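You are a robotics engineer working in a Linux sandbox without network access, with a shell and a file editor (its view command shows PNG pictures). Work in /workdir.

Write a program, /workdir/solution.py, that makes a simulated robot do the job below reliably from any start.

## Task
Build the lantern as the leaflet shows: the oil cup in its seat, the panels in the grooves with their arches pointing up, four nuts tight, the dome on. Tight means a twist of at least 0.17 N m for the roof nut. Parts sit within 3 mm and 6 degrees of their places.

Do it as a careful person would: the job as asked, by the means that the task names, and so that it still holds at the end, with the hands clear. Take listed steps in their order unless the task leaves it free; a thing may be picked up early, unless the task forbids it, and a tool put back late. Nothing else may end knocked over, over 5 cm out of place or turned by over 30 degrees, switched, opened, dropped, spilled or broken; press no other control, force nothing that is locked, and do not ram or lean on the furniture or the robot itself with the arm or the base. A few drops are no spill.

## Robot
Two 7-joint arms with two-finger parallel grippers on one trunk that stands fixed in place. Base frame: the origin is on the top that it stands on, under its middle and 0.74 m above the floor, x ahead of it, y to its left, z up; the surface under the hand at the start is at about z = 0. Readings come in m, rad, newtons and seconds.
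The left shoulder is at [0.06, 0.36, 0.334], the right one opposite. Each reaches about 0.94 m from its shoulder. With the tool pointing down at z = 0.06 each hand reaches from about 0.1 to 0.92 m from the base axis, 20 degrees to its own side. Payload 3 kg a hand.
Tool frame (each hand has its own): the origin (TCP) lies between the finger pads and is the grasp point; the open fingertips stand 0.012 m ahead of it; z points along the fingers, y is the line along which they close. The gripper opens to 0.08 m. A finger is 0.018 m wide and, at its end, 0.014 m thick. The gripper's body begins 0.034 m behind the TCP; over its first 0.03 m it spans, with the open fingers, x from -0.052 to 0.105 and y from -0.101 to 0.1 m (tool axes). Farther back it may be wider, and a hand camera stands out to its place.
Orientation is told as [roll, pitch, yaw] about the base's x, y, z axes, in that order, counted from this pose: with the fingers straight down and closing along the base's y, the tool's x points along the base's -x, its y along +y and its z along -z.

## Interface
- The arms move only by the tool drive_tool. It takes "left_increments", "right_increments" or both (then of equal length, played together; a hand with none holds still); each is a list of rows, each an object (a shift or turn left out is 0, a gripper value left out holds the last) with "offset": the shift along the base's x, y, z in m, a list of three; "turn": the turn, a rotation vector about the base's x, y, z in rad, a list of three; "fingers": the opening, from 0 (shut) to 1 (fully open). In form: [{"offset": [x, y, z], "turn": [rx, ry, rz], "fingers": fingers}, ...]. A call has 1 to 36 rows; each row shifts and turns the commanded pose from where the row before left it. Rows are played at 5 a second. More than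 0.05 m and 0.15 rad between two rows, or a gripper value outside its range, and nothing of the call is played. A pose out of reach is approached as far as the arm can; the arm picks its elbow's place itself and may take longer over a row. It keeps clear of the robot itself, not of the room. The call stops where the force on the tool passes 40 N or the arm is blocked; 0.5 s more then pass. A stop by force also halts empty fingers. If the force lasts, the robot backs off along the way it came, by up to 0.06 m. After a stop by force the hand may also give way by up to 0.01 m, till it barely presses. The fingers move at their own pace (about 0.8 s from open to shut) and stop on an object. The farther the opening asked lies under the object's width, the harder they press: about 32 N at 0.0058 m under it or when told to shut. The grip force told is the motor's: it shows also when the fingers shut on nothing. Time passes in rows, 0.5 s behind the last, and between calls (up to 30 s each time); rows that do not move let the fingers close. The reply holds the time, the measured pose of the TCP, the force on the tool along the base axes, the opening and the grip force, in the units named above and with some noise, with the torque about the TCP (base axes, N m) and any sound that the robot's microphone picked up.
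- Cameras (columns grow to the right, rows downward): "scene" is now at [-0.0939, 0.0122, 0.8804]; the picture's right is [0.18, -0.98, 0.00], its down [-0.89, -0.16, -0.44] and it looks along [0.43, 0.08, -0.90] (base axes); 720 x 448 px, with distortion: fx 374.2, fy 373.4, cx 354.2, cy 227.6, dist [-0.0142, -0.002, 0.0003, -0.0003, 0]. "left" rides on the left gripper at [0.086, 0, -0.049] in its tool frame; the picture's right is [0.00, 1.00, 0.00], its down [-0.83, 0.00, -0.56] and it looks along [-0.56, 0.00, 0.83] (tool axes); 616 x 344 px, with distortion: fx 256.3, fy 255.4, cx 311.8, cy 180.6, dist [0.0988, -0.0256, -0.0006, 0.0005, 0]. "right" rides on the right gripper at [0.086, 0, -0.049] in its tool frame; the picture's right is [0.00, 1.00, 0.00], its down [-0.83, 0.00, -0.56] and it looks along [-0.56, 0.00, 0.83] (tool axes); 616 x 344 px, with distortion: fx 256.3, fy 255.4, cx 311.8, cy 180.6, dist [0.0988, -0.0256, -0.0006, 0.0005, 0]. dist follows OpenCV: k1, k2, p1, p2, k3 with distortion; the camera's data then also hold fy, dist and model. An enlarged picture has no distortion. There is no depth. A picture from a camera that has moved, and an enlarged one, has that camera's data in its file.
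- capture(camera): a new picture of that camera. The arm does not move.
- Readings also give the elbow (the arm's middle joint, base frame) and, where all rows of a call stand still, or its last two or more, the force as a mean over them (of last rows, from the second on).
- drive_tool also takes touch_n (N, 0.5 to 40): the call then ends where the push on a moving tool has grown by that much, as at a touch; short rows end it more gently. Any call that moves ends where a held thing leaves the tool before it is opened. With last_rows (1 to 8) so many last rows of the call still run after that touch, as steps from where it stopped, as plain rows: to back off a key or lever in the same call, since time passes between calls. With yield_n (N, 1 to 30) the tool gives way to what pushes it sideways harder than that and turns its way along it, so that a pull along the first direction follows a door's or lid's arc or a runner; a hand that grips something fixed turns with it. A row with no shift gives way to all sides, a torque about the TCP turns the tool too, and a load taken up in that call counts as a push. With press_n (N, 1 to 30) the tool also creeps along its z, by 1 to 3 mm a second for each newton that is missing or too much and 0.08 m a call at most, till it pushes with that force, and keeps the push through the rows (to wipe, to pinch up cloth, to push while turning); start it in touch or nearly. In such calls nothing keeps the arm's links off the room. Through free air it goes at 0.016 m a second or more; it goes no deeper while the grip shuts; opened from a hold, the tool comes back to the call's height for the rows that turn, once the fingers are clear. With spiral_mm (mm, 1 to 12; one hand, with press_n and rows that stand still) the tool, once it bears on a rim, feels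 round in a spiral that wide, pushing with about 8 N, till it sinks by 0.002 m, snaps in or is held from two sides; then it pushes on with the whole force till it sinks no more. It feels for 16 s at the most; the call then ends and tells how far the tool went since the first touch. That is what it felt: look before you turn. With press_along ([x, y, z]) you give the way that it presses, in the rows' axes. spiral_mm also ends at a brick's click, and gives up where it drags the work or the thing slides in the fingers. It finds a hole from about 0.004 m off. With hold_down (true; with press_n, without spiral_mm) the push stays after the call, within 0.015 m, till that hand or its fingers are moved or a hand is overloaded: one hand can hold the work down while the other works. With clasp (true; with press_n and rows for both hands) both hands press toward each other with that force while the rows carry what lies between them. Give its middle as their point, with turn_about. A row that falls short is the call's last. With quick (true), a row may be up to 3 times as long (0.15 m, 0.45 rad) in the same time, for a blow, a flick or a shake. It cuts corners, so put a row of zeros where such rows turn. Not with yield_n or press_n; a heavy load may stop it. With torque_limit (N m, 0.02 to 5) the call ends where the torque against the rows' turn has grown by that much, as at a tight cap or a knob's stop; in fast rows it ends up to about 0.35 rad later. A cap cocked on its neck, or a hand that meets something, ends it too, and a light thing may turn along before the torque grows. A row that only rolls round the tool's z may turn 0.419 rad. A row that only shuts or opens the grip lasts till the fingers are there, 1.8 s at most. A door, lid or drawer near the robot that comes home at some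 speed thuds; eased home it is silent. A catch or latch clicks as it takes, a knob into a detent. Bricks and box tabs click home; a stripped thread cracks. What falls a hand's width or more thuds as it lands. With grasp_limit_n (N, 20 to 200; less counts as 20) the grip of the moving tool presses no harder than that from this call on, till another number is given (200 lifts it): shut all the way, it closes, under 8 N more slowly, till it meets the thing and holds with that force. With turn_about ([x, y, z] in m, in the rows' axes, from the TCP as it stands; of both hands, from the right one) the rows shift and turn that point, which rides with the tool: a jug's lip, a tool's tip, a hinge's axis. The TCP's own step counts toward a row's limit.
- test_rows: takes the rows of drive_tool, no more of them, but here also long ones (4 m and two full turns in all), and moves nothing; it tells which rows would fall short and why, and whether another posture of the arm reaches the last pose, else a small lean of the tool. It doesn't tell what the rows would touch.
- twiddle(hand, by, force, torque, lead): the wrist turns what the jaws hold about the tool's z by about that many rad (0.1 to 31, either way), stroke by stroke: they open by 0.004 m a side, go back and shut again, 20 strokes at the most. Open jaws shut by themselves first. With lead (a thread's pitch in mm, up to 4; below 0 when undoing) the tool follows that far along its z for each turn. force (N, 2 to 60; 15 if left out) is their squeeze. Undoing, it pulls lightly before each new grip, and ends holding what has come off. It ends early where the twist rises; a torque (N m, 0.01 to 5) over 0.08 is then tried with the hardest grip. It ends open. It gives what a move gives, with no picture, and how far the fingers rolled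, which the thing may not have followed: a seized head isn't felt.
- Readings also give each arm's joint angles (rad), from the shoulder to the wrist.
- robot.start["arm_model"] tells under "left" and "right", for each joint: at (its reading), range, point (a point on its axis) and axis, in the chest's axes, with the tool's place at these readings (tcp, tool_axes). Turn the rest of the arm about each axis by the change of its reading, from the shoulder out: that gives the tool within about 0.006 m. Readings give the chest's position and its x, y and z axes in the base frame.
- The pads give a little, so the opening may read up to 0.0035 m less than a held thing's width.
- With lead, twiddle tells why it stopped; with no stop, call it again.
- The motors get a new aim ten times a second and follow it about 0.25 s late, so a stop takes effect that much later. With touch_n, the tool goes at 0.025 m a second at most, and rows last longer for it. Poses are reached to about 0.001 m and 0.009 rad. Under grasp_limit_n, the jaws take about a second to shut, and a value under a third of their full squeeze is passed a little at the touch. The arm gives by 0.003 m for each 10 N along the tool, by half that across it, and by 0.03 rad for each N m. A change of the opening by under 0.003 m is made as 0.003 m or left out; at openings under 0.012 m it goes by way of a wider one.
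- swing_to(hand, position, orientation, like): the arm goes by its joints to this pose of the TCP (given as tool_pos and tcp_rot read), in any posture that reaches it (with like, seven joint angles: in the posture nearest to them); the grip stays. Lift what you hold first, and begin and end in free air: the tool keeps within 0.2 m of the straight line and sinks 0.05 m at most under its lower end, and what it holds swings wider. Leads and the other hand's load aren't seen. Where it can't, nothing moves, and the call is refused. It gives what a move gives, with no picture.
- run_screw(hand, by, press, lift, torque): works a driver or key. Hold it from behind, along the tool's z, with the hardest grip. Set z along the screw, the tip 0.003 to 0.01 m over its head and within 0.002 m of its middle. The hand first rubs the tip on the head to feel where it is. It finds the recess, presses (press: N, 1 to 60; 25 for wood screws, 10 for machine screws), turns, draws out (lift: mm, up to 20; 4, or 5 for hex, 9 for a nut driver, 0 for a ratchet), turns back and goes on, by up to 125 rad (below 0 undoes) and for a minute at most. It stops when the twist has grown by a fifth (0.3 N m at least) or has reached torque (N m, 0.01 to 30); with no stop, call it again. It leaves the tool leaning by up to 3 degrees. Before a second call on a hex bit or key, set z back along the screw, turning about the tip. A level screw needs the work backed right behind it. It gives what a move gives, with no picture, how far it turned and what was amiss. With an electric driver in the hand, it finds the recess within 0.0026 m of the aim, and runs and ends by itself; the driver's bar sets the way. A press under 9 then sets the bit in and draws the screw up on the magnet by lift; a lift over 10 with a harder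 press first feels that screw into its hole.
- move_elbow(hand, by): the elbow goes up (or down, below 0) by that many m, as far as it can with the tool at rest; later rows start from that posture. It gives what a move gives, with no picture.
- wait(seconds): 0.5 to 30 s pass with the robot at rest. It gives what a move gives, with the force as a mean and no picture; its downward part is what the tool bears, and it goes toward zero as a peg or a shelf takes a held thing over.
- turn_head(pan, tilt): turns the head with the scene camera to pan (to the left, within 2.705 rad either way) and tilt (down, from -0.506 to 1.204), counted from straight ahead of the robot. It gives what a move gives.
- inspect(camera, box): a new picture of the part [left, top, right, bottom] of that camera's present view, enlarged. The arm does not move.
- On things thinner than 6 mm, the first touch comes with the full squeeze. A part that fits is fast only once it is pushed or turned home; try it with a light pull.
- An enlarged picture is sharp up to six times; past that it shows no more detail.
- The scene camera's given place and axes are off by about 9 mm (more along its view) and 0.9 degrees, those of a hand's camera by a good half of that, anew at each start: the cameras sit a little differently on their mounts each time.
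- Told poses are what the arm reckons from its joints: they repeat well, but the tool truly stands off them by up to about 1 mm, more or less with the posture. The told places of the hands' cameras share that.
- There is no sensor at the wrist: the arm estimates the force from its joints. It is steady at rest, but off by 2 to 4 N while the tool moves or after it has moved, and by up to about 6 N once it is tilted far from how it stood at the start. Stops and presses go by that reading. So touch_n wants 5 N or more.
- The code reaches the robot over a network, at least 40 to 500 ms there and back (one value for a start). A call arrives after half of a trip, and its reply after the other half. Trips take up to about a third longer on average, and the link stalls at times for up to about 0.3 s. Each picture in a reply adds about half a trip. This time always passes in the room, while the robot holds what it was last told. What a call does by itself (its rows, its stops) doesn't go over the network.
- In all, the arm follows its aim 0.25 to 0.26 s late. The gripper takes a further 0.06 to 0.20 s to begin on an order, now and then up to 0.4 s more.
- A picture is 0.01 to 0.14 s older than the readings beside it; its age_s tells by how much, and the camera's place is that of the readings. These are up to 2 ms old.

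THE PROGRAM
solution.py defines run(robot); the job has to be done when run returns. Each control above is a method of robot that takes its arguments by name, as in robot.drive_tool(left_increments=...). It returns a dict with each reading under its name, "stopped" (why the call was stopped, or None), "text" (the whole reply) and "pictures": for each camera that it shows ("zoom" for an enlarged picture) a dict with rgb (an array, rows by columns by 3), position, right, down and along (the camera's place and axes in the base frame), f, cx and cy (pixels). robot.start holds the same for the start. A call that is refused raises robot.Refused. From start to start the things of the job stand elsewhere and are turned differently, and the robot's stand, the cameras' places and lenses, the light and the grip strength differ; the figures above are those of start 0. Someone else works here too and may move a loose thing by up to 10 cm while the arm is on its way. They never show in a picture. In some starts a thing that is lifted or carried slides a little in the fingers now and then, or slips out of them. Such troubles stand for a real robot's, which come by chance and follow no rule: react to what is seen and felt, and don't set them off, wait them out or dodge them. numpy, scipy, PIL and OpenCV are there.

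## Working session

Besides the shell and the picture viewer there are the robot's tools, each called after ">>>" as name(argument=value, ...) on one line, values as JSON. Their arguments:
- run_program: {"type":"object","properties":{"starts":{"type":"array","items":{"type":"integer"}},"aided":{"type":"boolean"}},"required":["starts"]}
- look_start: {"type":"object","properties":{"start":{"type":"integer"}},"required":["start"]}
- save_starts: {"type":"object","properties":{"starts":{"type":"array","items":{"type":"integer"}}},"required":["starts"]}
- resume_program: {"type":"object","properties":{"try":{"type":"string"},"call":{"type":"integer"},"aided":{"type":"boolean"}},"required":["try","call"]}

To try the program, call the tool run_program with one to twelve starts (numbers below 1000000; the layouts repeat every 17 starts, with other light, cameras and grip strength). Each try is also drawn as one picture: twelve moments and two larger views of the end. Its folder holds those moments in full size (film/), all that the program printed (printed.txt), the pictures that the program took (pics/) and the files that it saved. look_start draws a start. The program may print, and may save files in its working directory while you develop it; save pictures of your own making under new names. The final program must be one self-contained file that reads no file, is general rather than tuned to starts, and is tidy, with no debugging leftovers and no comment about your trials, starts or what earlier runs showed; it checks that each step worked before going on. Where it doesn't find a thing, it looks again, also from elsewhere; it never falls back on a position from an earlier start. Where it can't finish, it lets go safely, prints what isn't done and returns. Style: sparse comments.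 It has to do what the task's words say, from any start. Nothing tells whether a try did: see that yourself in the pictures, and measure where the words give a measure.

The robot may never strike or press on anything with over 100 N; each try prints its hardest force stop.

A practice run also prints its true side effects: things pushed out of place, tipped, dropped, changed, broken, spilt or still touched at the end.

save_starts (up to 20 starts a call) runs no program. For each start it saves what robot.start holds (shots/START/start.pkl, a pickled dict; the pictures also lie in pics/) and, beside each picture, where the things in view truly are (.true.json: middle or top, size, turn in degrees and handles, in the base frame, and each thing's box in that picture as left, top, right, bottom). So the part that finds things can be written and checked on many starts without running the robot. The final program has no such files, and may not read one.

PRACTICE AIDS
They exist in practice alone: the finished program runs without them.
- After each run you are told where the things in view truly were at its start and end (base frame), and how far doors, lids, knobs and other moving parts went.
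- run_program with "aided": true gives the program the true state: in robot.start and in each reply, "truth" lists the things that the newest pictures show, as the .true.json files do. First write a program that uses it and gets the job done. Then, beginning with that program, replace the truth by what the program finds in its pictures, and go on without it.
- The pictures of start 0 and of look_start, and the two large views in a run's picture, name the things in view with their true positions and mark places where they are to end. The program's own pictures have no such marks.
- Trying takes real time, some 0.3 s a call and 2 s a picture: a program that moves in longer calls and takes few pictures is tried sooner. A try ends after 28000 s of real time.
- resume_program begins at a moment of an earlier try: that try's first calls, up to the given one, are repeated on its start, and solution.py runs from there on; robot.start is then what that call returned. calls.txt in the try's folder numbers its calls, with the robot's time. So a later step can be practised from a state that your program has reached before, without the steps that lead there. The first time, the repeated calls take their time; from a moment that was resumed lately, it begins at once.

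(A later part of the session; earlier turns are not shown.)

```bash
cd /workdir; cat src/g_job.py
```

```text
# ---------------------------------------------------------------- the job

STROKE = 0.835
EASY = 2.5
# How high over its seat a part first meets the lantern.
ENTRY = {'cup': 0.005, 'post': 0.011, 'panel': 0.092, 'roof': 0.012, 'nut': 0.009, 'dome': 0.007}
# How far over its seat it may be let go.
HOME = {'cup': 0.003, 'post': 0.005, 'panel': 0.02, 'roof': 0.005, 'nut': 0.0076, 'dome': 0.004}


class Job(Handler):
    def __init__(self, robot):
        super().__init__(robot)
        self.racks = [Thing('post rack'), Thing('panel rack')]
        self.parts = [Thing('cup'), *self.racks[0].load, *self.racks[1].load, Thing('roof'),
                      *[Thing('nut') for _ in range(4)], Thing('dome')]
        self.slack = set()

    def mounted(self, kind):
        return [part for part in self.base.load if part.kind == kind]

    def settled(self, part):
        if part.holder is not self.base or part in self.slack or part.kind == 'post' and part in self.unsure:
            return False
        ways, angles = gap(part.place, np.array(PLACES[part.kind]))
        return np.any(np.all(np.abs(ways) < [0.007, 0.007, 0.003], 1) & (norm(angles, axis=1) < 0.5))

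    def vacancies(self, part):
        """The places on the base that are left for a part, as seats, and how far the hand turns there.

        A post that no hand brings in the right way round may go in otherwise and be turned afterwards.
        """
        spins = SPINS['post'] if part.kind == 'post' and part.holder is not self.base else [SAME]
        options = [(place @ turn, 3 * bool(k)) for k, turn in enumerate(spins)
                   for place in vacant(PLACES[part.kind], self.base, part)]
        return ([place for place, _ in options], [(self.base.pose @ place, cost) for place, cost in options],
                STROKE * (part.kind == 'nut'))

    # ------------------------------------------------------------ making ready

    def rehearse(self, site, rated, ignored=()):
        """Thinks the build through with the base at a site; tells the sum of the costs that rated gives the parts."""
        saved, missing = [(thing, thing.holder, thing.place) for thing in [self.base, *self.parts]], self.cell.missing
        self.cell.missing = [*missing, *ignored]
        self.base.attach(None, site)
        total = 0.
        for part in self.parts:
            if part.holder is not self.base and np.isfinite(total):
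                places, *goal = self.vacancies(part)
                plan = rated(part, *goal)
                total += plan.cost
                part.attach(self.base, places[plan.seat])
        for thing, holder, place in saved:
            thing.attach(holder, place)
        self.cell.missing = missing
        return total

    def effort(self, part, seats, sweep):
        """What a part costs at its best seat; a loose one could be moved first, so its own place doesn't count."""
        pinch = MOUNTING[part.kind][0]
        if part.holder in self.racks:
            return self.choose(part, MOUNTING[part.kind][:-1], seats, sweep)
        grasps = pinch.poses[::24 if part.kind in ROUND else 1]
        costs = np.min([self.placings(arm, part, pinch, grasps, seats, sweep)[0] for arm in self.cell.arms], (0, 1))
        return Plan(costs.min(), costs.argmin())

    def pull(self, way):
        """The cheapest plan to pull the base this way by its ring, and the loose parts that lie in its track."""
        base, loose, best = self.base, self.loose(), Plan()
        track = placed(np.array([shift(*way * part) @ base.pose for part in np.linspace(0, 1, 15)]), filling(base))
        room = distance(track, self.cell.boxes([base, *loose]) + self.cell.columns).min(1)
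        tools = shift(*base.pose[:3, 3]) @ spin(z=heading(way) + np.pi / 2) @ RING.poses
        paths = np.stack([shift(*way * part + [0, 0, up * RING.hover]) @ tools
                          for part, up in ((1, 1), (1, 0), (0.5, 0), (0, 0), (0, 1))], 1)
        for arm in self.cell.arms if room.min() > min(room[0] - 0.002, 0.02) else ():
            costs, postures = arm.rate(paths, RING.opening, [base, *loose])
            costs += 1.2 * tilt_of(tools)
            if costs.min() < best.cost:
                best = Plan(costs.min(), 0, arm, RING, inv(base.pose) @ tools[costs.argmin()], postures[costs.argmin()])
        return best, [part for part in loose if distance(track, part.boxes()).min() < 0.02
                      or best.arm and distance(placed(paths[:, 1:4], hand_balls(0.04)), part.boxes()).min() < 0.02]

    def site_base(self):
        """Pulls the base toward the middle of the table if there is no room to work where it stands."""
        base, options = self.base, []
        if np.isfinite(self.rehearse(base.pose, self.effort, self.loose())):
            return
        inward = heading(MIDDLE - base.pose[:2, 3])
        for length, angle in product((0.07, 0.13, 0.2, 0.28), (-60, -30, 0, 30, 60)):
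            way = length * spin(z=inward + angle * DEG)[:3, 0]
            plan, blockers = self.pull(way)
            if plan.arm and (length < 0.2 or len(options) < 3):
                cost = self.rehearse(shift(*way) @ base.pose, self.effort, self.loose())
                print('site', way, cost, plan.cost, len(blockers))
                if np.isfinite(cost):
                    options.append((cost + plan.cost + 3 * len(blockers) + 10 * length, way, plan, blockers))
        for _, way, plan, blockers in sorted(options, key=lambda option: option[0]):
            self.reserved = [(shift(*way * part) @ base.pose, LANTERN) for part in np.linspace(0, 1, 6)]
            if all(self.make_room(part) for part in blockers):
                self.drag(plan, way)
                break
        self.reserved = []

    def drag(self, plan, way):
        arm, base = plan.arm, self.base
        self.approach(base, plan)
        self.reach(base, plan)
        arm.grip(RING.width)
        arm.go(shift(*way) @ arm.pose, step=0.008)
        arm.pinch = RING
        self.release(arm, base, None, shift(*way) @ base.pose)
        self.locate(arm, arm.look(cloud([base]), 0.02), base, 0.014)

    def prepare(self, part):
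        """Stands a nut up, and moves a part that the lantern would hem in; False if no hand gets at it yet."""
        def rated(other, *goal):
            return self.choose(part, MOUNTING[part.kind], *goal) if other is part else Plan(0)

        return upright(part) and self.rehearse(self.base.pose, rated) < EASY or self.make_room(part) and upright(part)

    def make_ready(self):
        self.persist(self.site_base)
        waiting = [part for part in self.loose() if part.kind != 'cup']
        for _ in range(3):
            waiting = [part for part in waiting if not self.persist(self.prepare, part)]

    # ------------------------------------------------------------ mounting

    def guides(self, part, place):
        """The mounted parts that a part goes into or onto."""
        if part.kind in ('nut', 'dome'):
            return self.mounted('roof')
        posts = sorted(self.mounted('post'), key=lambda post: norm((post.place - place)[:2, 3]))
        return posts[:{'panel': 2, 'roof': 4}.get(part.kind, 0)]

    def seat(self, part, place):
        """Where a part belongs, going by its guides."""
        pose, guides = self.base.pose @ place, self.guides(part, place)
        if part.kind == 'panel':
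            a, b = (min(apply(post.pose, GROOVE_TOPS), key=lambda top: norm(top - pose[:3, 3])) for post in guides)
            return shift(*(a + b)[:2] / 2, pose[2, 3]) @ spin(z=heading((b - a) * np.sign((b - a) @ pose[:3, 0])))
        if part.kind == 'roof':
            pose[:2, 3] = np.mean([(post.pose @ shift(z=0.115))[:2, 3] for post in guides], 0)
        elif guides:
            roof = guides[0]
            pose = roof.pose @ inv(min(PLACES['roof'], key=lambda ideal: norm(ideal - roof.place))) @ place
        return pose

    def sight(self, arm, part, place):
        """Measures the held part and its seat, first in a wide picture, then in a close one."""
        view = arm.look(cloud(self.base.family() + [part]))
        self.measure_held(arm, view, part)
        self.locate(arm, view, self.base, 0.006)
        seat, points = self.seat(part, place), cloud([part])
        points = points[points[:, 2] < points[:, 2].min() + 0.05]
        view = arm.look(np.vstack([points, seat[:3, 3] + [0, 0, ENTRY[part.kind]]]), 0.025)
        self.measure_held(arm, view, part, [0])
        if not self.mounted('roof'):
            view.fit(self.base, seat, [0.002, 0.002, 0, 0, 0, 0.005], self.cell.known())
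        if part.kind != 'roof':
            for guide in self.guides(part, place):
                self.refine(view, guide)

    def twist(self, arm, nut, angle, **options):
        arm.drive([{'turn': [0, 0, angle / 12]}] * 12, turn_about=gap(arm.pose, nut.pose)[0].tolist(), **options)

    def feel(self, arm):
        arm.drive([{}] * 3, press_n=8, press_along=[0, 0, -1], spiral_mm=4)

    def insert(self, arm, part, place):
        """Lowers the held part into its seat, or starts a nut on its stud; on a rim it feels for the way in."""
        short = arm.pinch.short
        entry = ENTRY[part.kind] - short

        def aim(height):
            return shift(z=short + height) @ self.seat(part, place) @ inv(part.place)

        def left():
            return gap(aim(0), arm.pose)[0][2]

        view = arm.look(cloud(self.base.family() + [part]))
        self.measure_held(arm, view, part)
        self.locate(arm, view, self.base, 0.012)
        for _ in range(3):
            arm.go(aim(entry + 0.012), step=0.03)
            self.sight(arm, part, place)
            for height in (0.008, 0.005, 0.002):
                arm.go(aim(entry + height))
            if part.kind == 'nut':
                arm.go(aim(0.004), step=0.002, touch=6)
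                self.twist(arm, part, -2 * STROKE, press_n=5, press_along=[0, 0, -1])
            elif part.kind == 'panel':
                if arm.go(aim(entry - 0.008), step=0.002, touch=6):
                    self.feel(arm)
                if 0.006 < left() < entry - 0.004:
                    arm.go(aim(0.006), step=0.005, touch=8)
            if part.kind != 'nut' and left() < ENTRY['roof'] + 0.004:
                arm.go(aim(0 if short else -0.004), step=0.002, touch=6)
            print(part.kind, 'left', (gap(aim(0), arm.pose)[0] / MM).round(1), arm.reading('contact_force'))
            if part.kind not in ('panel', 'nut') and left() > HOME[part.kind] - 0.0005:
                self.feel(arm)
                print(part.kind, 'felt', (gap(aim(0), arm.pose)[0] / MM).round(1), arm.reading('contact_force'))
            self.check_hold(arm, part)
            if left() < HOME[part.kind]:
                return
            if part.kind == 'nut':
                self.twist(arm, part, 2 * STROKE)
            if not self.withdraw(arm, entry + 0.012 - left()):
                return
        raise Trouble(f'the {part.kind} does not go into its place')

    def withdraw(self, arm, height):
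        """Lifts a hand; False if what it holds is fast."""
        arm.rise(0.002)
        return not arm.rise(max(height - 0.002, 0.002), step=0.003, touch=12)

    def screw(self, arm, nut, place):
        """Runs a nut that has just been started down in quick strokes, then twists it till the wrist feels it tight."""
        end = shift(*nut.pose[:2, 3], place[2, 3] + 0.0195) @ spin(z=heading(-arm.pose[:3, 0])) @ FINGERS_DOWN
        forth = [{'fingers': 0}] + [{'turn': [0, 0, -STROKE / 2]}] * 4
        back = [{'fingers': 0.39}] + [{'turn': [0, 0, STROKE / 2]}] * 4
        started = nut.holder is arm
        arm.grip(0.031)
        nut.attach(self.base, place)
        self.slack.add(nut)
        arm.go(end)
        for _ in range(6 * started):
            if arm.drive((back + forth) * 3) or arm.opening < 0.02:
                break
        # A weak grip slips before the higher twist is reached.
        if self.tighten(arm, end, 0.19, 24) and (self.tighten(arm, end, 0.27, 3) or self.tighten(arm, end, 0.19, 2)):
            self.slack.remove(nut)

    def tighten(self, arm, end, torque, rounds):
        for _ in range(rounds):
            arm.grip(0.031)
            arm.go(end @ spin(z=-2 * STROKE))
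            stopped = self.cell.call('twiddle', hand=arm.name, by=2 * STROKE, lead=1, torque=torque, force=40)['stopped']
            print('twiddle', stopped)
            if stopped and ('twist' in stopped or 'nothing' in stopped):
                return 'twist' in stopped
        return False

    def return_to(self, nut):
        """Brings an open hand down round a nut that is on its stud, and tells which hand that is."""
        pinch, seats, plans = MOUNTING['nut'][0], [(nut.pose @ yaw, 0) for yaw in turns(24)], []
        for arm in self.cell.arms:
            costs, postures = self.placings(arm, nut, pinch, pinch.poses[:1], seats, STROKE)
            plans.append(Plan(costs.min(), 0, arm, pinch, pinch.poses[costs.argmin()], postures[0, costs.argmin()]))
        plan = min(plans, key=lambda plan: plan.cost)
        if np.isinf(plan.cost):
            raise Trouble('no hand reaches the nut on its stud')
        self.approach(nut, plan)
        self.reach(nut, plan)
        plan.arm.pinch = pinch
        plan.arm.go(plan.arm.pose @ spin(z=STROKE))
        return plan.arm

    def verify(self, arm, part):
        """Looks whether a part that was let go sits in its place, or has stuck on its way down."""
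        view = arm.look(cloud(self.base.family()), 0.015)
        self.locate(arm, view, self.base, 0.012)
        seat = part.pose
        tried = [(self.refine(view, part), part.pose)]
        for height in np.arange(0.007, max(arm.pinch.short, 0.02) if part.kind == 'panel' else 0.01, 0.008):
            part.move(shift(z=height) @ seat)
            tried.append((view.fit(part, seat, [0.0003, 0.0003, 0.004, 0, 0, 0], self.cell.known()) - 0.1, part.pose))
        support, pose = max(tried, key=lambda entry: entry[0])
        part.move(pose)
        if support < (0.55 if part.kind == 'panel' else 0.3):
            self.lose(part, f'the {part.kind} is not seen in its place')

    def mount(self, part):
        """One step toward having a part in its place."""
        places, seats, sweep = self.vacancies(part)
        if part.kind == 'nut' and part.holder is self.base:
            arm, place = self.return_to(part), min(places, key=lambda place: norm((place - part.place)[:3, 3]))
        else:
            if not self.hand_of(part):
                plan = self.choose(part, MOUNTING[part.kind], seats, sweep)
                if not plan.arm:
                    return self.free(part)
                self.approach(part, plan)
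                if self.settled(part):
                    return
                self.take(part, plan)
            arm = part.holder
            place = places[self.carry(arm, part, seats, sweep)]
            self.insert(arm, part, place @ spin(z=sweep))
        if part.kind == 'nut':
            self.screw(arm, part, place)
        self.release(arm, part, self.base, inv(self.base.pose) @ self.seat(part, place))
        self.verify(arm, part)

    def free(self, part):
        """Moves a part that no hand can mount from where it is, or else what is in its way."""
        if not (self.make_room(part) or self.clear_round(part) or not part.holder and self.rake(part)):
            raise Trouble(f'no hand can bring the {part.kind} to its place')

    # ------------------------------------------------------------ putting things right

    def berths(self, part):
        """Holders and places that a part may have come to sit in."""
        berths = [(rack, slot) for rack in self.racks if RACKED[rack.kind][0] == part.kind
                  for slot in vacant(RACKED[rack.kind][1], rack, part)]
        if all(other.holder is self.base for other in self.parts[:self.parts.index(part)]):
            places = {(*place[:2, 3].round(3),): place for place in self.vacancies(part)[0]}
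            berths += [(self.base, place) for place in places.values()]
        return berths

    def review(self, views):
        """Corrects the places of the things that these views show, in case they were knocked."""
        for thing, view in product(self.cell.standing(), views):
            if thing.holder is None and view.shows(view.project(cloud(thing.family()))).mean() > 0.7:
                before, turn = thing.pose, 0.15 * (not upright(thing) or thing.kind not in ROUND)
                still = view.fit(thing, before, [0.001, 0.001, 0, 0, 0, 0], self.cell.known())
                axes = shift(*cloud([thing]).mean(0))
                if view.fit(thing, axes, [0.014, 0.014, 0, 0, 0, turn], self.cell.known()) < max(still + 0.1, 0.4):
                    thing.move(before)

    def seek(self, part):
        """Finds a part that has fallen or has been moved."""
        cell, berths, best = self.cell, self.berths(part), (0.45, None, None)
        for spot in cell.clues(part):
            views = cell.look_round(spot)
            if not views:
                continue
            self.review(views)
            search = Search(views, part, cell.known())
            seats = [holder.pose @ place for holder, place in berths]
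            seats += [shift(z=0.006) @ seat for seat in seats if part.kind == 'nut']
            poses = [(seat, 0.001, 0.1) for seat in seats if norm(seat[:2, 3] - spot[:2]) < 0.1]
            for pose, play, bonus in poses + [(pose, 0.002, 0) for pose in search.candidates(spot, cell.boxes())]:
                merit = search.merit(pose, play) + bonus
                apart = [cloud([part]).mean(0) - cloud([other]).mean(0) for other in cell.known() if other.kind == part.kind]
                if merit > best[0] and all(norm(way) > 0.012 for way in apart):
                    best = merit, part.pose, views
            if best[0] > 0.65:
                break
        _, pose, views = best
        if views is None:
            raise Trouble(f'the {part.kind} is nowhere to be seen')
        part.move(pose)
        cell.missing.remove(part)
        if part.kind in MARKS:
            turn_right_way(views, part, cell.known())
        for holder, place in berths:
            seat = holder.pose @ place
            pose = max((part.pose @ turn for turn in SPINS[part.kind]), key=lambda pose: pose[:3, 0] @ seat[:3, 0])
            way, turn = gap(seat, pose)
            proud = np.clip(way[2], 0, 0.007) * (part.kind == 'nut')
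            if norm(way - [0, 0, proud]) < 0.003 and norm(turn) < (0.2 if holder in self.racks else 0.14):
                cell.things.remove(part)
                self.slack |= {part} if part.kind == 'nut' else set()
                return part.attach(holder, shift(z=proud) @ place)
        if resting(part) is not None:
            part.move(resting(part))

    def lift_clear(self, arm):
        """Raises a hand with its part, or without it if that is gone or fast."""
        low = arm.pose[2, 3] < 0.2
        for thing in list(arm.load):
            arm.grip(0)
            if arm.opening < 0.001 or low and not self.withdraw(arm, 0.02):
                self.mislay(thing)
        if not arm.load and arm.reading('grasp_force') > 5:
            arm.grip(arm.opening + 0.008)
        if low:
            arm.rise(min(0.1, 0.22 - arm.pose[2, 3]), step=0.02)
        if not arm.load:
            arm.grip(0.08)

    def recover(self, keep=None):
        """Lifts the hands clear, puts down what they should not keep, and finds what is missing."""
        cell = self.cell
        for arm in cell.arms:
            self.lift_clear(arm)
            arm.patience -= 1
            for thing in list(arm.load):
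                if thing is not keep or arm.patience < 0 or not self.holds(arm):
                    self.put_away(arm, thing)
        if not set(cell.missing) <= set(self.parts):
            cell.find()
        for thing in list(cell.missing):
            if thing not in self.parts:
                raise Trouble(f'the {thing.kind} is nowhere to be seen')
            self.seek(thing)

    def persist(self, action, *arguments, keep=None):
        """Tries an action till it meets no trouble, putting things right in between."""
        for attempt in range(12):
            try:
                if attempt or self.cell.missing:
                    self.recover(keep)
                return action(*arguments)
            except Trouble as trouble:
                print('trouble:', trouble)
        raise Trouble('too many troubles in one step')

    def advance(self, part):
        if not self.settled(part):
            self.mount(part)

    def build(self):
        for part in self.parts:
            for _ in range(10):
                self.persist(self.advance, part, keep=part)
            if not self.settled(part):
                raise Trouble(f'the {part.kind} could not be mounted')

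    def leave(self):
        """Puts down what the hands hold and takes them away."""
        self.cell.missing = []
        for arm in self.cell.arms:
            try:
                self.lift_clear(arm)
                for thing in list(arm.load):
                    self.put_away(arm, thing)
                arm.park()
            except Trouble as trouble:
                print(f'the {arm.name} hand stays where it is:', trouble)


def run(robot):
    job = Job(robot)
    try:
        job.cell.survey([job.base, *job.racks, *[part for part in job.parts if not part.holder]])
        job.make_ready()
        job.build()
    except Trouble as trouble:
        print('not finished:', trouble)
    job.leave()
    for part in job.parts:
        if not job.settled(part):
            loose = part.kind == 'nut' and part.holder is job.base
            print(f'not done: a {part.kind} is not', 'tight' if loose else 'in its place')
```

```bash
cd /workdir; cat dev/debug.py dev/faults.py dev/ed.py dev/kin.py; ls dev runs
```

```text
# ---- development hooks
import pickle as _pk, time as _time, traceback as _tb, builtins as _bi
np.set_printoptions(precision=2,suppress=True,linewidth=170)
_L={'n':0,'calls':0,'views':[],'cell':None,'quiet':0}
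_KIND={'lantern base':'base','oil cup':'cup','lantern roof':'roof','lantern dome':'dome','roof nut':'nut','grooved post':'post','pierced panel':'panel','post rack':'post rack','panel rack':'panel rack'}
_MID={'base':9,'cup':13,'roof':9,'dome':39,'nut':16.7,'post':57.5,'panel':45.5,'post rack':8.5,'panel rack':11}
_f=open('log.txt','w'); _v=open('verbose.txt','w')
def _log(*a):
    c=_L['cell']; _bi.print('[%d %.0fs]'%(_L['calls'],c.readings['t'] if c else 0),*a,file=_f,flush=True)
def print(*a):
    _log('##',*a)
    if any(w in str(a[0]) for w in ('not fin','not done','not t','not s')): _bi.print('[%d]'%_L['calls'],*a)
_call=Cell.call
def call(self,name,**k):
    _L['cell']=self
    try: r=_call(self,name,**k)
    except Trouble:
        _log('REFUSED',name,{a:np.round(b,3).tolist() if a in('position','orientation','like') else b for a,b in k.items()},[a.joints for a in self.arms]); raise
    _L['calls']+=1
    if name!='inspect':
        kk={a:(('%d rows sum %s %s %s'%(len(b),np.sum([x.get('offset',[0,0,0]) for x in b],0)*1000,np.sum([x.get('turn',[0,0,0]) for x in b],0)/DEG,[x['fingers'] for x in b if 'fingers' in x])) if 'increments' in a else (np.round(b,3).tolist() if isinstance(b,list) else b)) for a,b in k.items()}
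        _bi.print('[%d]'%_L['calls'],name,kk,'\n   ',r['text'].replace('\n',' | '),file=_v,flush=True)
    if r.get('stopped') and 'as much as was asked' not in r['stopped']: _log('STOP',name,r['stopped'])
    if r.get('heard'): _log('HEARD',name,r['heard'])
    if name=='inspect': _L['pic']=r['pictures']['zoom']; _L['truth']=r.get('truth',[])
    return r
Cell.call=call
def _state(c):
    return [(t.kind,t.pose,getattr(t.holder,'kind',getattr(t.holder,'name',None))) for t in c.known()]
_look=Arm.look
def look(self,*a,**k):
    v=_look(self,*a,**k); v.id=_L['calls']; v.truth=_L['truth']; v.fits=[]
    p=dict(_L['pic']); p['rgb']=cv2.imencode('.png',p['rgb'])[1]
    _pk.dump(dict(id=v.id,pic=p,mount=self.mount,wood=self.wood,tool=self.pose,opening=self.opening,truth=v.truth,state=_state(self.cell),arm=self.name),_L['out']); _L['out'].flush()
    return v
Arm.look=look
def _err(t,truth):
    c=apply(t.pose,np.array([0,0,_MID[t.kind]*MM])); L=[u for u in truth if _KIND.get(u['name'])==t.kind]
    if not L: return ''
    u=min(L,key=lambda u:norm(c-u['centre'])); per={'base':90,'roof':90,'post':360,'panel':180,'post rack':180,'panel rack':180}.get(t.kind)
    y=(heading(t.pose[:3,0])/DEG-u['yaw']+per/2)%per-per/2 if per else 0
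    return 'err %s %.1f tilt %.1f/%s'%(((c-u['centre'])/MM).round(1),y,np.arccos(np.clip(t.pose[2,2],-1,1))/DEG,u['tilt'])
_fit=View.fit
def fit(self,thing,axes,spread,others=()):
    b=thing.pose; s=_fit(self,thing,axes,spread,others); whole=thing.kind!='panel rack'
    if not _L['quiet']:
        w,r=gap(b,thing.pose); held=thing.holder in _L['cell'].arms
        _log('  fit v%d'%self.id,thing.kind+'*'*held,'%.2f'%s,'mv',(w/MM).round(1),(r/DEG).round(1),_err(thing,self.truth))
        _pk.dump(dict(fit=self.id,kind=thing.kind,dots=self.project(self.contour(thing.family() if whole else [thing],[o for o in others if o not in (thing.family() if whole else [thing])])[0])),_L['out'])
    return s
View.fit=fit
_ident=View.identify
def identify(self,*a):
    _L['quiet']=1; r=_ident(self,*a); _L['quiet']=0
    s=' '.join('%s %.2f'%(f[1].kind,f[3]) for f in sorted(self.found,key=lambda f:-f[0])[:4])
    if r: b=r[0].pose; r[0].move(r[1]); s+=' at %s '%r[1][:3,3]+_err(r[0],self.truth); r[0].move(b)
    _log('  identify v%d'%self.id,s); return r
View.identify=identify
def _wrap(cls,name,show=None):
    f=getattr(cls,name)
    def g(self,*a,**k):
        if not show: _log(name,*[getattr(x,'kind',getattr(x,'name','')) for x in a])
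        t=_time.process_time(); r=f(self,*a,**k)
        if show: _log(name,show(self,a,r),'cpu %.1f'%(_time.process_time()-t))
        return r
    setattr(cls,name,g)
for n in('approach','take','insert','set_down','release','recover','make_room','clear_round','stand_up','lay_down','screw','prepare','drag','seek','rake','fetch','return_to'): _wrap(Job,n)
_wrap(Job,'choose',lambda s,a,r:(a[0].kind,round(float(r.cost),2))+((r.arm.name,r.posture.round(2),'pinch %d tilt %.0f'%(a[1].index(r.pinch),tilt_of(a[0].pose@r.grasp)/DEG)) if r.arm else ()))
def _pose(t,P): 
    b=t.pose; t.move(P); s='%s tilt %.0f '%((apply(P,np.array([0,0,_MID[t.kind]*MM]))/MM).round(0),np.arccos(np.clip(P[2,2],-1,1))/DEG)+_err(t,_L.get('truth',[])); t.move(b); return s
_wrap(Search,'merit',lambda s,a,r:'%.2f (%.2f %.2f) '%(r,*s.parts)+_pose(s.thing,s.thing.pose))
_wrap(Search,'candidates',lambda s,a,r:(a[0].round(3),[v.id for v in s.views]))
_wrap(Cell,'map_room',lambda s,a,r:(round(s.far,3),round(s.left,3),round(s.right,3),[(t.pose[:2,3].round(3),round(heading(t.pose[:3,0])/DEG)) for t in s.leaflet]))
_wrap(Arm,'calibrate',lambda s,a,r:np.r_[s.mount[:3,3],gap(SAME,s.mount)[1]]*1000)
_PINCHES=[None,ANYHOW,RING]+[p for d in(MOUNTING,MOVING) for L in d.values() for p in L]
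def _everything(job): return job.cell.arms+[job.base]+job.racks+job.parts
def _save(job):
    c=job.cell; E=_everything(job); ix=lambda t:None if t is None else E.index(t)
    d=dict(things=[(ix(t.holder),t.place.tolist()) for t in E[2:]],listed=[ix(t) for t in c.things],missing=[ix(t) for t in c.missing],
           unsure=[ix(t) for t in job.unsure],holds=[(_PINCHES.index(a.pinch),a.width,a.patience) for a in c.arms],arms=[(a.mount.tolist(),np.array(a.wood).tolist(),a.eye.tolist()) for a in c.arms],fix=[(p.tolist(),[float(x) for x in b]) for p,b in c.fixtures],
           edges=[float(x) for x in(c.far,c.left,c.right)],leaflet=[t.pose.tolist() for t in c.leaflet],model=c.readings['arm_model'],
           lens=[{k:(np.array(v).tolist() if k!='rgb' else v.shape) for k,v in a.lens.items() if k in('rgb','f','cx','cy','position','right','down','along')} for a in c.arms])
    _bi.print(_L['calls'],repr(d),file=open('states.txt','a'))
def _load(robot,d,calls):
    st=dict(robot.start); st['arm_model']=d['model']; st['pictures']={n:dict(l,rgb=np.zeros(l['rgb'])) for n,l in zip(('left','right'),d['lens'])}
    class P:
        start=st
        def __getattr__(s,n): return getattr(robot,n)
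    job=Job(P()); c=job.cell; E=_everything(job); _L['calls']=calls; _L['cell']=c
    for t,(h,p) in zip(E[2:],d['things']): t.attach(None if h is None else E[h],np.array(p))
    c.things=[E[k] for k in d['listed']]; c.missing=[E[k] for k in d['missing']]
    for a,(m,w,e) in zip(c.arms,d['arms']): a.mount,a.wood,a.eye=np.array(m),np.array(w),np.array(e)
    job.unsure={E[k] for k in d.get('unsure',[])}
    for a,(p,w,n) in zip(c.arms,d.get('holds',[])): a.pinch,a.width,a.patience=_PINCHES[p],w,n
    c.fixtures=[(np.array(p),tuple(b)) for p,b in d['fix']]; c.far,c.left,c.right=d['edges']; c.leaflet=[Thing('leaflet',np.array(p)) for p in d['leaflet']]
    return job
def _saving(name):
    f=getattr(Job,name)
    def g(self,*a,**k):
        _save(self); return f(self,*a,**k)
    setattr(Job,name,g)
for n in('mount','prepare','site_base','recover'): _saving(n)
_run=run
def run(robot):
    _L['out']=open('views.pkl','wb')
    try: _run(robot)
    except Exception: _bi.print(_tb.format_exc())
    _log('END cpu',_time.process_time()); _L['out'].close()

# ---- development: let parts go on purpose to exercise the recovery
_F=dict(rg=np.random.default_rng(int(_time.time())),due=None,count={})
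_ODDS={'cup':.6,'post':.5,'panel':.5,'roof':.5,'nut':.15,'dome':.6}; _SPAN=(1,9)
_call2=Cell.call
def call(self,name,**k):
    arm=next((a for a in self.arms if a.load and (k.get('hand')==a.name or a.name+'_increments' in k)),None); rg=_F['rg']
    if arm and name in('drive_tool','swing_to'):
        t=arm.load[0]
        if _F.get('thing') is not t:
            _F['thing']=t; _F['due']=rg.integers(*_SPAN) if rg.random()<_ODDS[t.kind] and not _F['count'].get(t) else None
        if _F['due'] is not None:
            _F['due']-=1
            if _F['due']<0:
                key=arm.name+'_increments'; _F['due']=None; _F['count'][t]=1
                if name=='drive_tool' and any('offset' in r for r in k[key]): _call2(self,name,**{**k,key:k[key][:rg.integers(1,len(k[key])+1)]})
                _log('## FAULT',t.kind,(t.pose[:3,3]/MM).round())
                _call2(self,'drive_tool',**{key:[{'fingers':min(1,(arm.opening+.004)/.08)}]+[{}]*3})
                r=dict(_call2(self,'drive_tool',**{key:[{'fingers':0}]})); r['stopped']='the held thing left the tool (injected)'; return r
    elif not any(a.load for a in self.arms): _F['thing']=None
    return _call2(self,name,**k)
Cell.call=call
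def sub(f,a,b,n=1):
    s=open(f).read(); assert a in s,(f,a); open(f,'w').write(s.replace(a,b) if n==0 else s.replace(a,b,n))
def between(f,a,b,new):
    s=open(f).read(); i=s.index(a); j=s.index(b,i) if b else len(s); open(f,'w').write(s[:i]+new+s[j:])
A,B,C,D,E,F,G=['/workdir/src/'+n+'.py' for n in 'a_math b_shapes c_vision d_arm e_cell f_job g_job'.split()]
# kinematic harness: python3 dev/kin.py [-v] seeds   (seed<17: real layout; else a shuffled one)
import os; os.environ['OMP_NUM_THREADS']=os.environ['OPENBLAS_NUM_THREADS']='1'
exec(open('/workdir/dev/lib.py').read())
import builtins,traceback
S=pickle.load(open('/workdir/dev/layouts.pkl','rb')); VERB='-v' in sys.argv; OUT=[]
def print(*a):
    s=' '.join(('%.2f'%x if isinstance(x,float) else str(x)) for x in a)
    if VERB: builtins.print('   ',s)
    if s.startswith(('trouble','not ','the ','site cost','!')) and s not in OUT[-2:]: OUT.append(s)
class Fake:
    class Refused(Exception): pass
    def __init__(s,n): s.start=pickle.load(open('/workdir/shots/%d/start.pkl'%n,'rb')); s.n=0
    def put(s,arm,j,op=None):
        T=arm.chain.tool(j); r={arm.name+'_joint angles':j.tolist(),arm.name+'_tool_pos':T[:3,3].tolist(),arm.name+'_tcp_rot':Rotation.from_matrix((T@FINGERS_DOWN)[:3,:3]).as_euler('xyz').tolist(),'stopped':None}
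        if op is not None: r[arm.name+'_opening']=op
        s.n+=1; return r
    def swing_to(s,hand,position,orientation,like): return s.put(s.job.cell.arms[hand=='right'],np.array(like))
    def twiddle(s,**k): return {'stopped':'twist'}
    def drive_tool(s,left_increments=None,right_increments=None,**k):
        c=s.job.cell; arm=c.arms[left_increments is None]; T=arm.pose; j=arm.joints; op=arm.opening
        for row in left_increments or right_increments:
            if norm(row.get('offset',[0]))>.05 or norm(row.get('turn',[0]))>.419: raise s.Refused('long row')
            R=spin(*row.get('turn',[0,0,0])); T=T.copy(); T[:3,:3]=R[:3,:3]@T[:3,:3]; T[:3,3]+=row.get('offset',[0,0,0])
            if 'fingers' in row: op=max(row['fingers']*.08,s.width if row['fingers']==0 else 0)
            j=arm.chain.solve(j[None],T[None],12)[0][0]
            b=hand_balls(op); sp=placed(arm.chain.tool(j),b); d=(np.minimum(distance(sp,c.boxes([s.target])),sp[:,2])-b[:,3])
            col=(distance(sp,c.columns)-b[:,3]).min(); a=arm.room(j,c.boxes(),c.other(arm).joints).min()
            if d[8:].min()<-.001 or d[:8].min()<-.004 or a<0 or col<0: print('!clash %s %s hand %.0f finger %.0f arm %.0f col %.0f'%(s.target.kind,sys._getframe(4).f_code.co_name,d[8:].min()/MM,d[:8].min()/MM,a/MM,col/MM))
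        return s.put(arm,j,op)
Arm.look=lambda s,*a,**k:None
for n in('locate','measure_held','sight','verify'): setattr(Job,n,lambda s,*a:None)
Job.refine=lambda s,*a:1; find_grooves=lambda *a:False
turn_right_way=lambda *a:False
def _seek(s,p): s.cell.missing.remove(p); p.move(shift(*p.pose[:2,3])@grounded(p.kind,p.pose)); p.move(p.pose if resting(p) is None else resting(p))
Job.seek=_seek
def wrap(name,pre):
    f=getattr(Job,name)
    def g(s,*a,**k): pre(s,*a); return f(s,*a,**k)
    setattr(Job,name,g)
def _ap(s,t,plan):
    r=s.cell.robot; r.target=t; r.width=plan.pinch.width or .025
    print('approach',t.kind,plan.arm.name,plan.cost,'tilt %.0f'%(tilt_of(t.pose@plan.grasp)/DEG),t.pose[:3,3])
    if plan.cost>(3.5 if upright(t) else 5.5): print('!dear',t.kind,plan.cost)
wrap('approach',lambda s,t,p:(_ap(s,t,p),p.pinch is ANYHOW and print('!anyhow'))); wrap('rake',lambda s,t:print('!rake',t.kind,t.pose[:3,3])); wrap('drag',lambda s,p,w:print('!drag',(w[:2]*100).round()))
wrap('set_down',lambda s,a,t,seats,*r:(t.kind!='nut' or upright(t) or seats[0][0][2,2]<.5) and print('!moved',t.kind,t.pose[:2,3]))
_tr=Arm.travel
def travel(s,goal):
    try: _tr(s,goal)
    except Trouble:
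        pickle.dump((s.name,s.joints,goal,[(t.kind,t.place) for t in s.load],s.opening,s.cell.boxes(),s.cell.other(s).joints),open('/tmp/way%d.pkl'%(time.time()%1e5),'wb')); raise
Arm.travel=travel
def make(seed):
    global RANDOM; RANDOM=np.random.default_rng(seed)
    n=seed%17; d=S[n]; r=Fake(n); job=r.job=Job(r); c=job.cell; E=c.arms+[job.base]+job.racks+job.parts
    for t,(h,p) in zip(E[2:],d['things']): t.attach(None if h is None else E[h],np.array(p))
    c.things=[E[k] for k in d['listed']]; c.far,c.left,c.right=d['edges']; c.leaflet=[Thing('leaflet',np.array(p)) for p in d['leaflet']]
    c.fixtures=[(np.array(p),tuple(b)) for p,b in d['fix']]; c.fixtures[2:4]=[(shift(-0.01), (0.06, 0.05, 0.05, 0, 0.9)), (SAME, (0.07, 0.07, 0.07, 0, 0.03))]
    for a in c.arms: c.readings.update(r.put(a,REST,.08))
    rg=np.random.default_rng(seed)
    if seed>=17:
        for t in c.things*2:
            b=t.pose
            for _ in range(50):
                w=rg.normal(size=2); w*=rg.uniform(0,.07)/norm(w); t.move(shift(*w)@shift(*b[:2,3])@spin(z=rg.uniform(-3,3)*(.05 if t.load else 1))@shift(*-b[:2,3])@b)
                P=placed(t.pose,filling(t))
                if distance(P,c.boxes(t.family())).min()>.035 and distance(P,c.columns).min()>.03 and .14<t.pose[0,3]<.6: break
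            else: t.move(b)
    return job,rg
def go(seed):
    job,rg=make(seed); t=time.time(); OUT.clear()
    try: job.make_ready(); job.build(); job.leave()
    except Trouble as e: print('not finished:',e)
    except Exception: builtins.print(traceback.format_exc())
    builtins.print(seed,'OK' if all(map(job.settled,job.parts)) else 'FAIL','%ds'%(time.time()-t),job.cell.robot.n,' | '.join(OUT)[:700],flush=True)
if __name__=='__main__' and 'kin.py' in sys.argv[0]:
    import multiprocessing as mp
    seeds=[k for a in sys.argv[1:] if a!='-v' for k in (range(*map(int,a.split(':'))) if ':' in a else [int(a)])]
    with mp.Pool(2) as p: p.map(go,seeds,1)
dev:
b1.py
bench.py
c1.py
c2.py
core0.py
d1.py
d2.py
debug.py
e1.py
e2.py
e3.py
e4.py
e5.py
e6.py
e7.py
ed.py
f1.py
f2.py
faults.py
fix2.npy
g1.py
g2.py
k1.py
k2.py
kin.py
layouts.pkl
lean.py
lib.py
m1.py
m1b.py
m2.py
map.py
n1.py
n2.py
n3.py
o1.py
off.py
p1.py
p2.py
pads.npy
s1.py
s2.py
s3.py
s4.py
s5.py
s6.py
st.py
sv.py
tr.py
vis0.py
x1.py
x1a.py
x1b.py
x1c.py
x1rows.pkl
x2.py
x3.py
x4.py
x5.py
z1.py

runs:
002_start2
003_start2
004_start2
005_start2
006_start1
006_start14
006_start16
006_start6
006_start8
007_start2
008_start2
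009_start18
009_start2
009_start31
009_start42
010_start2
010_start23
010_start35
010_start48
011_start5
012_start5
013_start5
014_start5
015_start5
016_start5
017_start5
018_start5
019_start5
020_start5
021_start5
022_start5
023_start21
023_start5
024_start5
024_start9
025_start0
025_start1
025_start14
025_start3
025_start4
025_start6
025_start7
025_start8
026_start7
027_start9
028_start9
029_start9
030_start9
031_start10
031_start11
031_start12
031_start13
031_start15
031_start16
031_start2
032_start1
032_start3
032_start4
032_start5
033_start14
033_start2
033_start9
034_start0
034_start1
034_start14
034_start15
034_start6
034_start8
035_start6
036_start15
037_start52
037_start53
037_start54
037_start55
037_start57
037_start59
038_start53
039_start60
039_start61
039_start62
039_start63
039_start64
039_start65
039_start66
039_start67
```

```bash
cd /workdir; cp -r src src_old6; cat dev/p1.py dev/p2.py dev/lib.py dev/tr.py dev/lean.py; cat lg.sh v.sh; cat show.py
```

```text
import os,re; os.environ['OMP_NUM_THREADS']=os.environ['OPENBLAS_NUM_THREADS']='1'
exec(open('/workdir/dev/lib.py').read())
def build(e):
    known=[Thing(k,p) for k,p,h in e['state']]
    for t in known: t.load=[]
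    base=[t for t in known if t.kind=='base']
    if not base: return None,None
    base=base[0]
    for t,(k,p,h) in zip(known,e['state']):
        if h=='base': t.attach(base,inv(base.pose)@p)
    return base,known
def one(run):
    V=load_views(run); out=[]
    ids=sorted({int(m[1]) for l in open(run+'/log.txt') for m in [re.search(r'fit v(\d+) base',l)] if m})
    for i in ids:
        e=V[i]; base,known=build(e)
        if base is None: continue
        posts=[t for t in base.load if t.kind=='post']
        if len(posts)<4 or any(t.kind=='roof' for t in base.load): continue
        held=[k for k,p,h in e['state'] if h in('left','right')]
        v=view_of(e); v.fit(base,shift(*cloud([base]).mean(0)),[.006,.006,0,0,0,.07],known)
        for t in posts:
            T=[u for u in e['truth'] if u['name']=='grooved post' and norm(np.array(u['centre'])-apply(t.pose,np.array([0,0,.0575])))<.012]
            if not T: continue
            seat=base.pose@min([p@s for p in PLACES['post'] for s in turns(4)],key=lambda p:norm(p-t.place)); b=t.pose
            top=apply(seat,np.array([[0,0,.115]])+np.insert(.012*circle(8),2,0,1))
            vis=np.mean(v.shows(v.project(top))&~v.hidden(top,[o for o in known if o is not t]))
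            t.move(seat); s0=v.fit(t,seat,[.001,.001,0,.015,.015,.1],known)
            t.move(seat); s1=v.fit(t,seat,[.001,.001,0,.1,.1,.05],known); lean=np.arccos(min(1,t.pose[2,2]))/DEG
            t.move(b); out.append((run[5:]+':%d'%i,''.join(held),vis,s0,s1,lean,T[0]['tilt'],v.scale(top[0])*MM))
    return out
if __name__=='__main__':
    import multiprocessing as mp
    with mp.Pool(2) as p: R=sum(p.map(one,sys.argv[1:],1),[])
    pickle.dump(R,open('/tmp/p1.pkl','wb'))
exec(open('/workdir/dev/p1.py').read().split('def one')[0])
def one(run):
    V=load_views(run); out=[]
    ids=sorted({int(m[1]) for l in open(run+'/log.txt') for m in [re.search(r'fit v(\d+) base',l)] if m})
    for i in ids:
        e=V[i]; base,known=build(e)
        if base is None or any(t.kind=='roof' for t in base.load) or any(h in('left','right') for k,p,h in e['state']): continue
        if len([t for t in base.load if t.kind=='post'])<4: continue
        v=view_of(e); sb=v.fit(base,shift(*cloud([base]).mean(0)),[.006,.006,0,0,0,.07],known)
        if sb<.4: continue
        for place in PLACES['panel'][::2]:
            seat=base.pose@place; have=[t for t in base.load if t.kind=='panel' and norm((t.place-place)[:2,3])<.02]
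            t=have[0] if have else Thing('panel',seat); b=t.pose
            c=apply(seat,np.array([0,0,.0455])); T=[u for u in e['truth'] if u['name']=='pierced panel' and norm(u['centre']-c)<.03]
            lab='absent' if not have else 'unk' if not T else 'good' if norm(T[0]['centre']-c)<.004 and T[0]['tilt']<2 else 'bad'
            t.move(seat); s=v.fit(t,seat,[.002,.001,0,.02,.005,.02],known); t.move(b)
            side=abs(apply(inv(seat),v.pose[:3,3])[1]); out.append((run[5:]+':%d'%i,lab,s,side,v.pose[2,3]))
    return out
import multiprocessing as mp
with mp.Pool(2) as p: R=sum(p.map(one,sys.argv[1:],1),[])
for lab in('good','absent','bad'):
    for edge in(0,1):
        A=np.array([r[2] for r in R if r[1]==lab and (r[3]<.02)==edge])
        if len(A): print(lab,'edge-on' if edge else 'oblique',len(A),np.percentile(A,[0,5,25,50,75,95,100]))
print([(r[0],r[1],round(r[2],2)) for r in R if r[0].startswith('039_start64') and int(r[0].split(':')[1])>460])
import glob,pickle,sys,time
for f in sorted(glob.glob('/workdir/src/*.py')): exec(compile(open(f).read(),f,'exec'))
np.set_printoptions(precision=2,suppress=True,linewidth=170)
def paint(v,P,k=2,col=(255,0,0),im=None,gamma=.75):
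    if im is None: im=cv2.resize((255*(v.rgb/255)**gamma).astype(np.uint8),None,fx=k,fy=k,interpolation=cv2.INTER_CUBIC)
    for u in v.project(P):
        if np.all(np.abs(u)<5000): cv2.circle(im,tuple(((u+.5)*k*16-8).astype(int)),12,col,-1,cv2.LINE_AA,4)
    return im
def sheet(ims,cols,f='/workdir/v/a.png'):
    h=max(i.shape[0] for i in ims); w=max(i.shape[1] for i in ims)
    ims=[np.pad(i,((0,h-i.shape[0]),(0,w-i.shape[1]),(0,0))) for i in ims]; ims+=[ims[0]*0]*(-len(ims)%cols)
    cv2.imwrite(f,np.vstack([np.hstack(ims[i:i+cols]) for i in range(0,len(ims),cols)])[...,::-1])
def six(M): return np.r_[M[:3,3],Rotation.from_matrix(M[:3,:3]).as_rotvec()]
def M6(x): return shift(*x[:3])@spin(*x[3:])
def tool_of(pic): 
    T=np.eye(4); T[:3,3],T[:3,:3]=pic['pose']; return T
KIND={'lantern base':'base','oil cup':'cup','lantern roof':'roof','lantern dome':'dome','roof nut':'nut','grooved post':'post','pierced panel':'panel','post rack':'post rack','panel rack':'panel rack'}
def true_things(truth):
    out=[]; by={}
    for t in truth: by.setdefault(t['name'],[]).append(t)
    for n,L in by.items():
        k=KIND.get(n)
        if k in('post','panel'):
            if len(L)==4: out.append(Thing(k+' rack',shift(*np.mean([t['centre'] for t in L],0)[:2])@spin(z=L[0]['yaw']*DEG)))
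        elif k and 'rack' not in k:
            for t in L:
                T=shift(*t['centre'][:2])@spin(z=t['yaw']*DEG)
                out.append(Thing(k,T@shift(-.0167,0,.0132)@spin(y=93*DEG) if k=='nut' else T))
    return out
def all_truth(V):
    out=[]
    for pic in V.values():
        for t in pic['truth']:
            if not any(u['name']==t['name'] and norm(np.subtract(u['centre'],t['centre']))<.01 for u in out): out.append(t)
    return out
def finger_mount(pic):
    T=tool_of(pic); mount=SAME
    for it in range(3):
        v=View(pic,mount); P,W=v.dots(apply(T,np.vstack([PAD_EDGES,PAD_EDGES*[1,-1,1]])),500)
        mv,sup=v.align(P,W,frame(T[:3,3],v.pose[:3,:3].T),np.array([.01,.01,.018,.03,.03,.03])/(1+it)); mount=mount@inv(v.pose)@inv(mv)@v.pose
    return mount
def wood_of(v):
    g=np.stack(np.meshgrid(np.arange(.2,.5,.005),np.arange(-.4,.45,.005),0),-1).reshape(-1,3); u=v.project(g); u=u[v.shows(u)].astype(int)
    return np.median(v.tints()[u[:,1],u[:,0]],0)
def load_views(run):
    f=open(run+'/views.pkl','rb'); V={}
    while 1:
        try: e=pickle.load(f)
        except Exception: break
        if 'id' in e: V[e['id']]=e
    return V
def view_of(e):
    p=dict(e['pic']); p['rgb']=cv2.imdecode(p['rgb'],1); v=View(p,e['mount']); v.wood=e['wood']
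    v.fingers=[Thing('finger', e['tool'] @ side @ shift(y=e['opening'] / 2)) for side in turns(2)]; return v
# truth of lantern parts in the base's frame: tr.py run ids...
exec(open('/workdir/dev/lib.py').read())
V=load_views(sys.argv[1])
for i in map(int,sys.argv[2:]):
    T=V[i]['truth']; b=[u for u in T if u['name']=='lantern base']
    if b: B=shift(*b[0]['centre'][:2])@spin(z=b[0]['yaw']*DEG)
    print(i,'tool',(apply(inv(B),V[i]['tool'][:3,3])/MM).round(0),'x',(inv(B)@V[i]['tool'])[:3,0].round(2))
    for u in T:
        c=apply(inv(B),np.array(u['centre']))/MM
        if norm(c[:2])<90 and u['name']!='lantern base': print('    %-6s'%KIND[u['name']],c.round(1),'yaw %.0f'%((u['yaw']-heading(B[:3,0])/DEG+180)%360-180),'tilt',u['tilt'])
import os; os.environ['OMP_NUM_THREADS']='1'
exec(open('/workdir/dev/lib.py').read()); import re
for run in sys.argv[1:]:
    if not os.path.exists(run+'/views.pkl'): continue
    V=load_views(run); out=[]; last=None; B=None; offs=[]
    marks=[(int(m[1]),m[2]) for l in open(run+'/log.txt') for m in [re.match(r'\[(\d+) \d+s\] ## (\w+) left',l)] if m]
    for i,e in V.items():
        T=e['truth']; b=[u for u in T if u['name']=='lantern base']
        if b: B=shift(*b[0]['centre'][:2])@spin(z=b[0]['yaw']*DEG)
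        if B is None: continue
        tl=sorted(u['tilt'] for u in T if u['name']=='grooved post' and abs(u['centre'][2]-.06)<.002 and norm(apply(inv(B),np.array(u['centre']))[:2])<.07 and u['tilt']>=2)
        if tl and tl!=last: out.append('%d(%s):%s'%(i,([k for n,k in marks if n<=i] or [''])[-1],tl))
        if tl: last=tl
    print(run,' '.join(out)[:200])
#!/bin/sh
# lg.sh run from to : log lines
awk -v a=$2 -v b=$3 '{n=substr($1,2)+0} n>=a&&n<=b' $1/log.txt | sed 's/np.float64//g; s/array//g; s/ cpu [0-9.]*//; s/  */ /g; s/^\[\([0-9]*\) [0-9]*s\]/\1/' | cut -c1-${4:-150}
#!/bin/sh
# v.sh run from to : compact replies
python3 - "$@" <<'P'
import sys,re
r,a,b=sys.argv[1],int(sys.argv[2]),int(sys.argv[3]); L=open(r+'/verbose.txt').read().split('\n')
for h,t in zip(L[::2],L[1::2]):
    n=int(h[1:h.index(']')])
    if a<=n<=b:
        arm='left' if 'left' in h else 'right'; o='right' if arm=='left' else 'left'
        parts=[p for p in t.strip().split(' | ') if not p.startswith((o+'_','chest','head','t:')) and 'elbow:' not in p and not p.startswith('truth')]
        print(h[:230]); print('    ',' | '.join(parts).replace(arm+'_','')[:900])
P
import sys,pickle,cv2,numpy as np
run=sys.argv[1]; ids=[int(a) for a in sys.argv[3:]]; cols=int(sys.argv[2]); f=open(run+'/views.pkl','rb'); ims={}; k=3/cols if cols<3 else 1
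C=[(255,0,0),(0,255,0),(0,255,255),(255,0,255)]; n={}
while 1:
    try: e=pickle.load(f)
    except Exception: break
    if e.get('id') in ids:
        im=cv2.imdecode(e['pic']['rgb'],1); im=cv2.resize((255*(im/255)**.85).astype(np.uint8),None,fx=k,fy=k,interpolation=cv2.INTER_CUBIC); cv2.putText(im,str(e['id']),(3,14),0,.5,(255,255,0)); ims[e['id']]=im; n[e['id']]=0
    if e.get('fit') in ims:
        for u in e['dots']: cv2.circle(ims[e['fit']],tuple(((u+.5)*k*16-8).astype(int)),11,C[n[e['fit']]%4],-1,cv2.LINE_AA,4)
        n[e['fit']]+=1
L=[ims[i] for i in ids if i in ims]; L+=[L[0]*0]*(-len(L)%cols)
cv2.imwrite('v/a.png',np.vstack([np.hstack(L[i:i+cols]) for i in range(0,len(L),cols)])[...,::-1])
```

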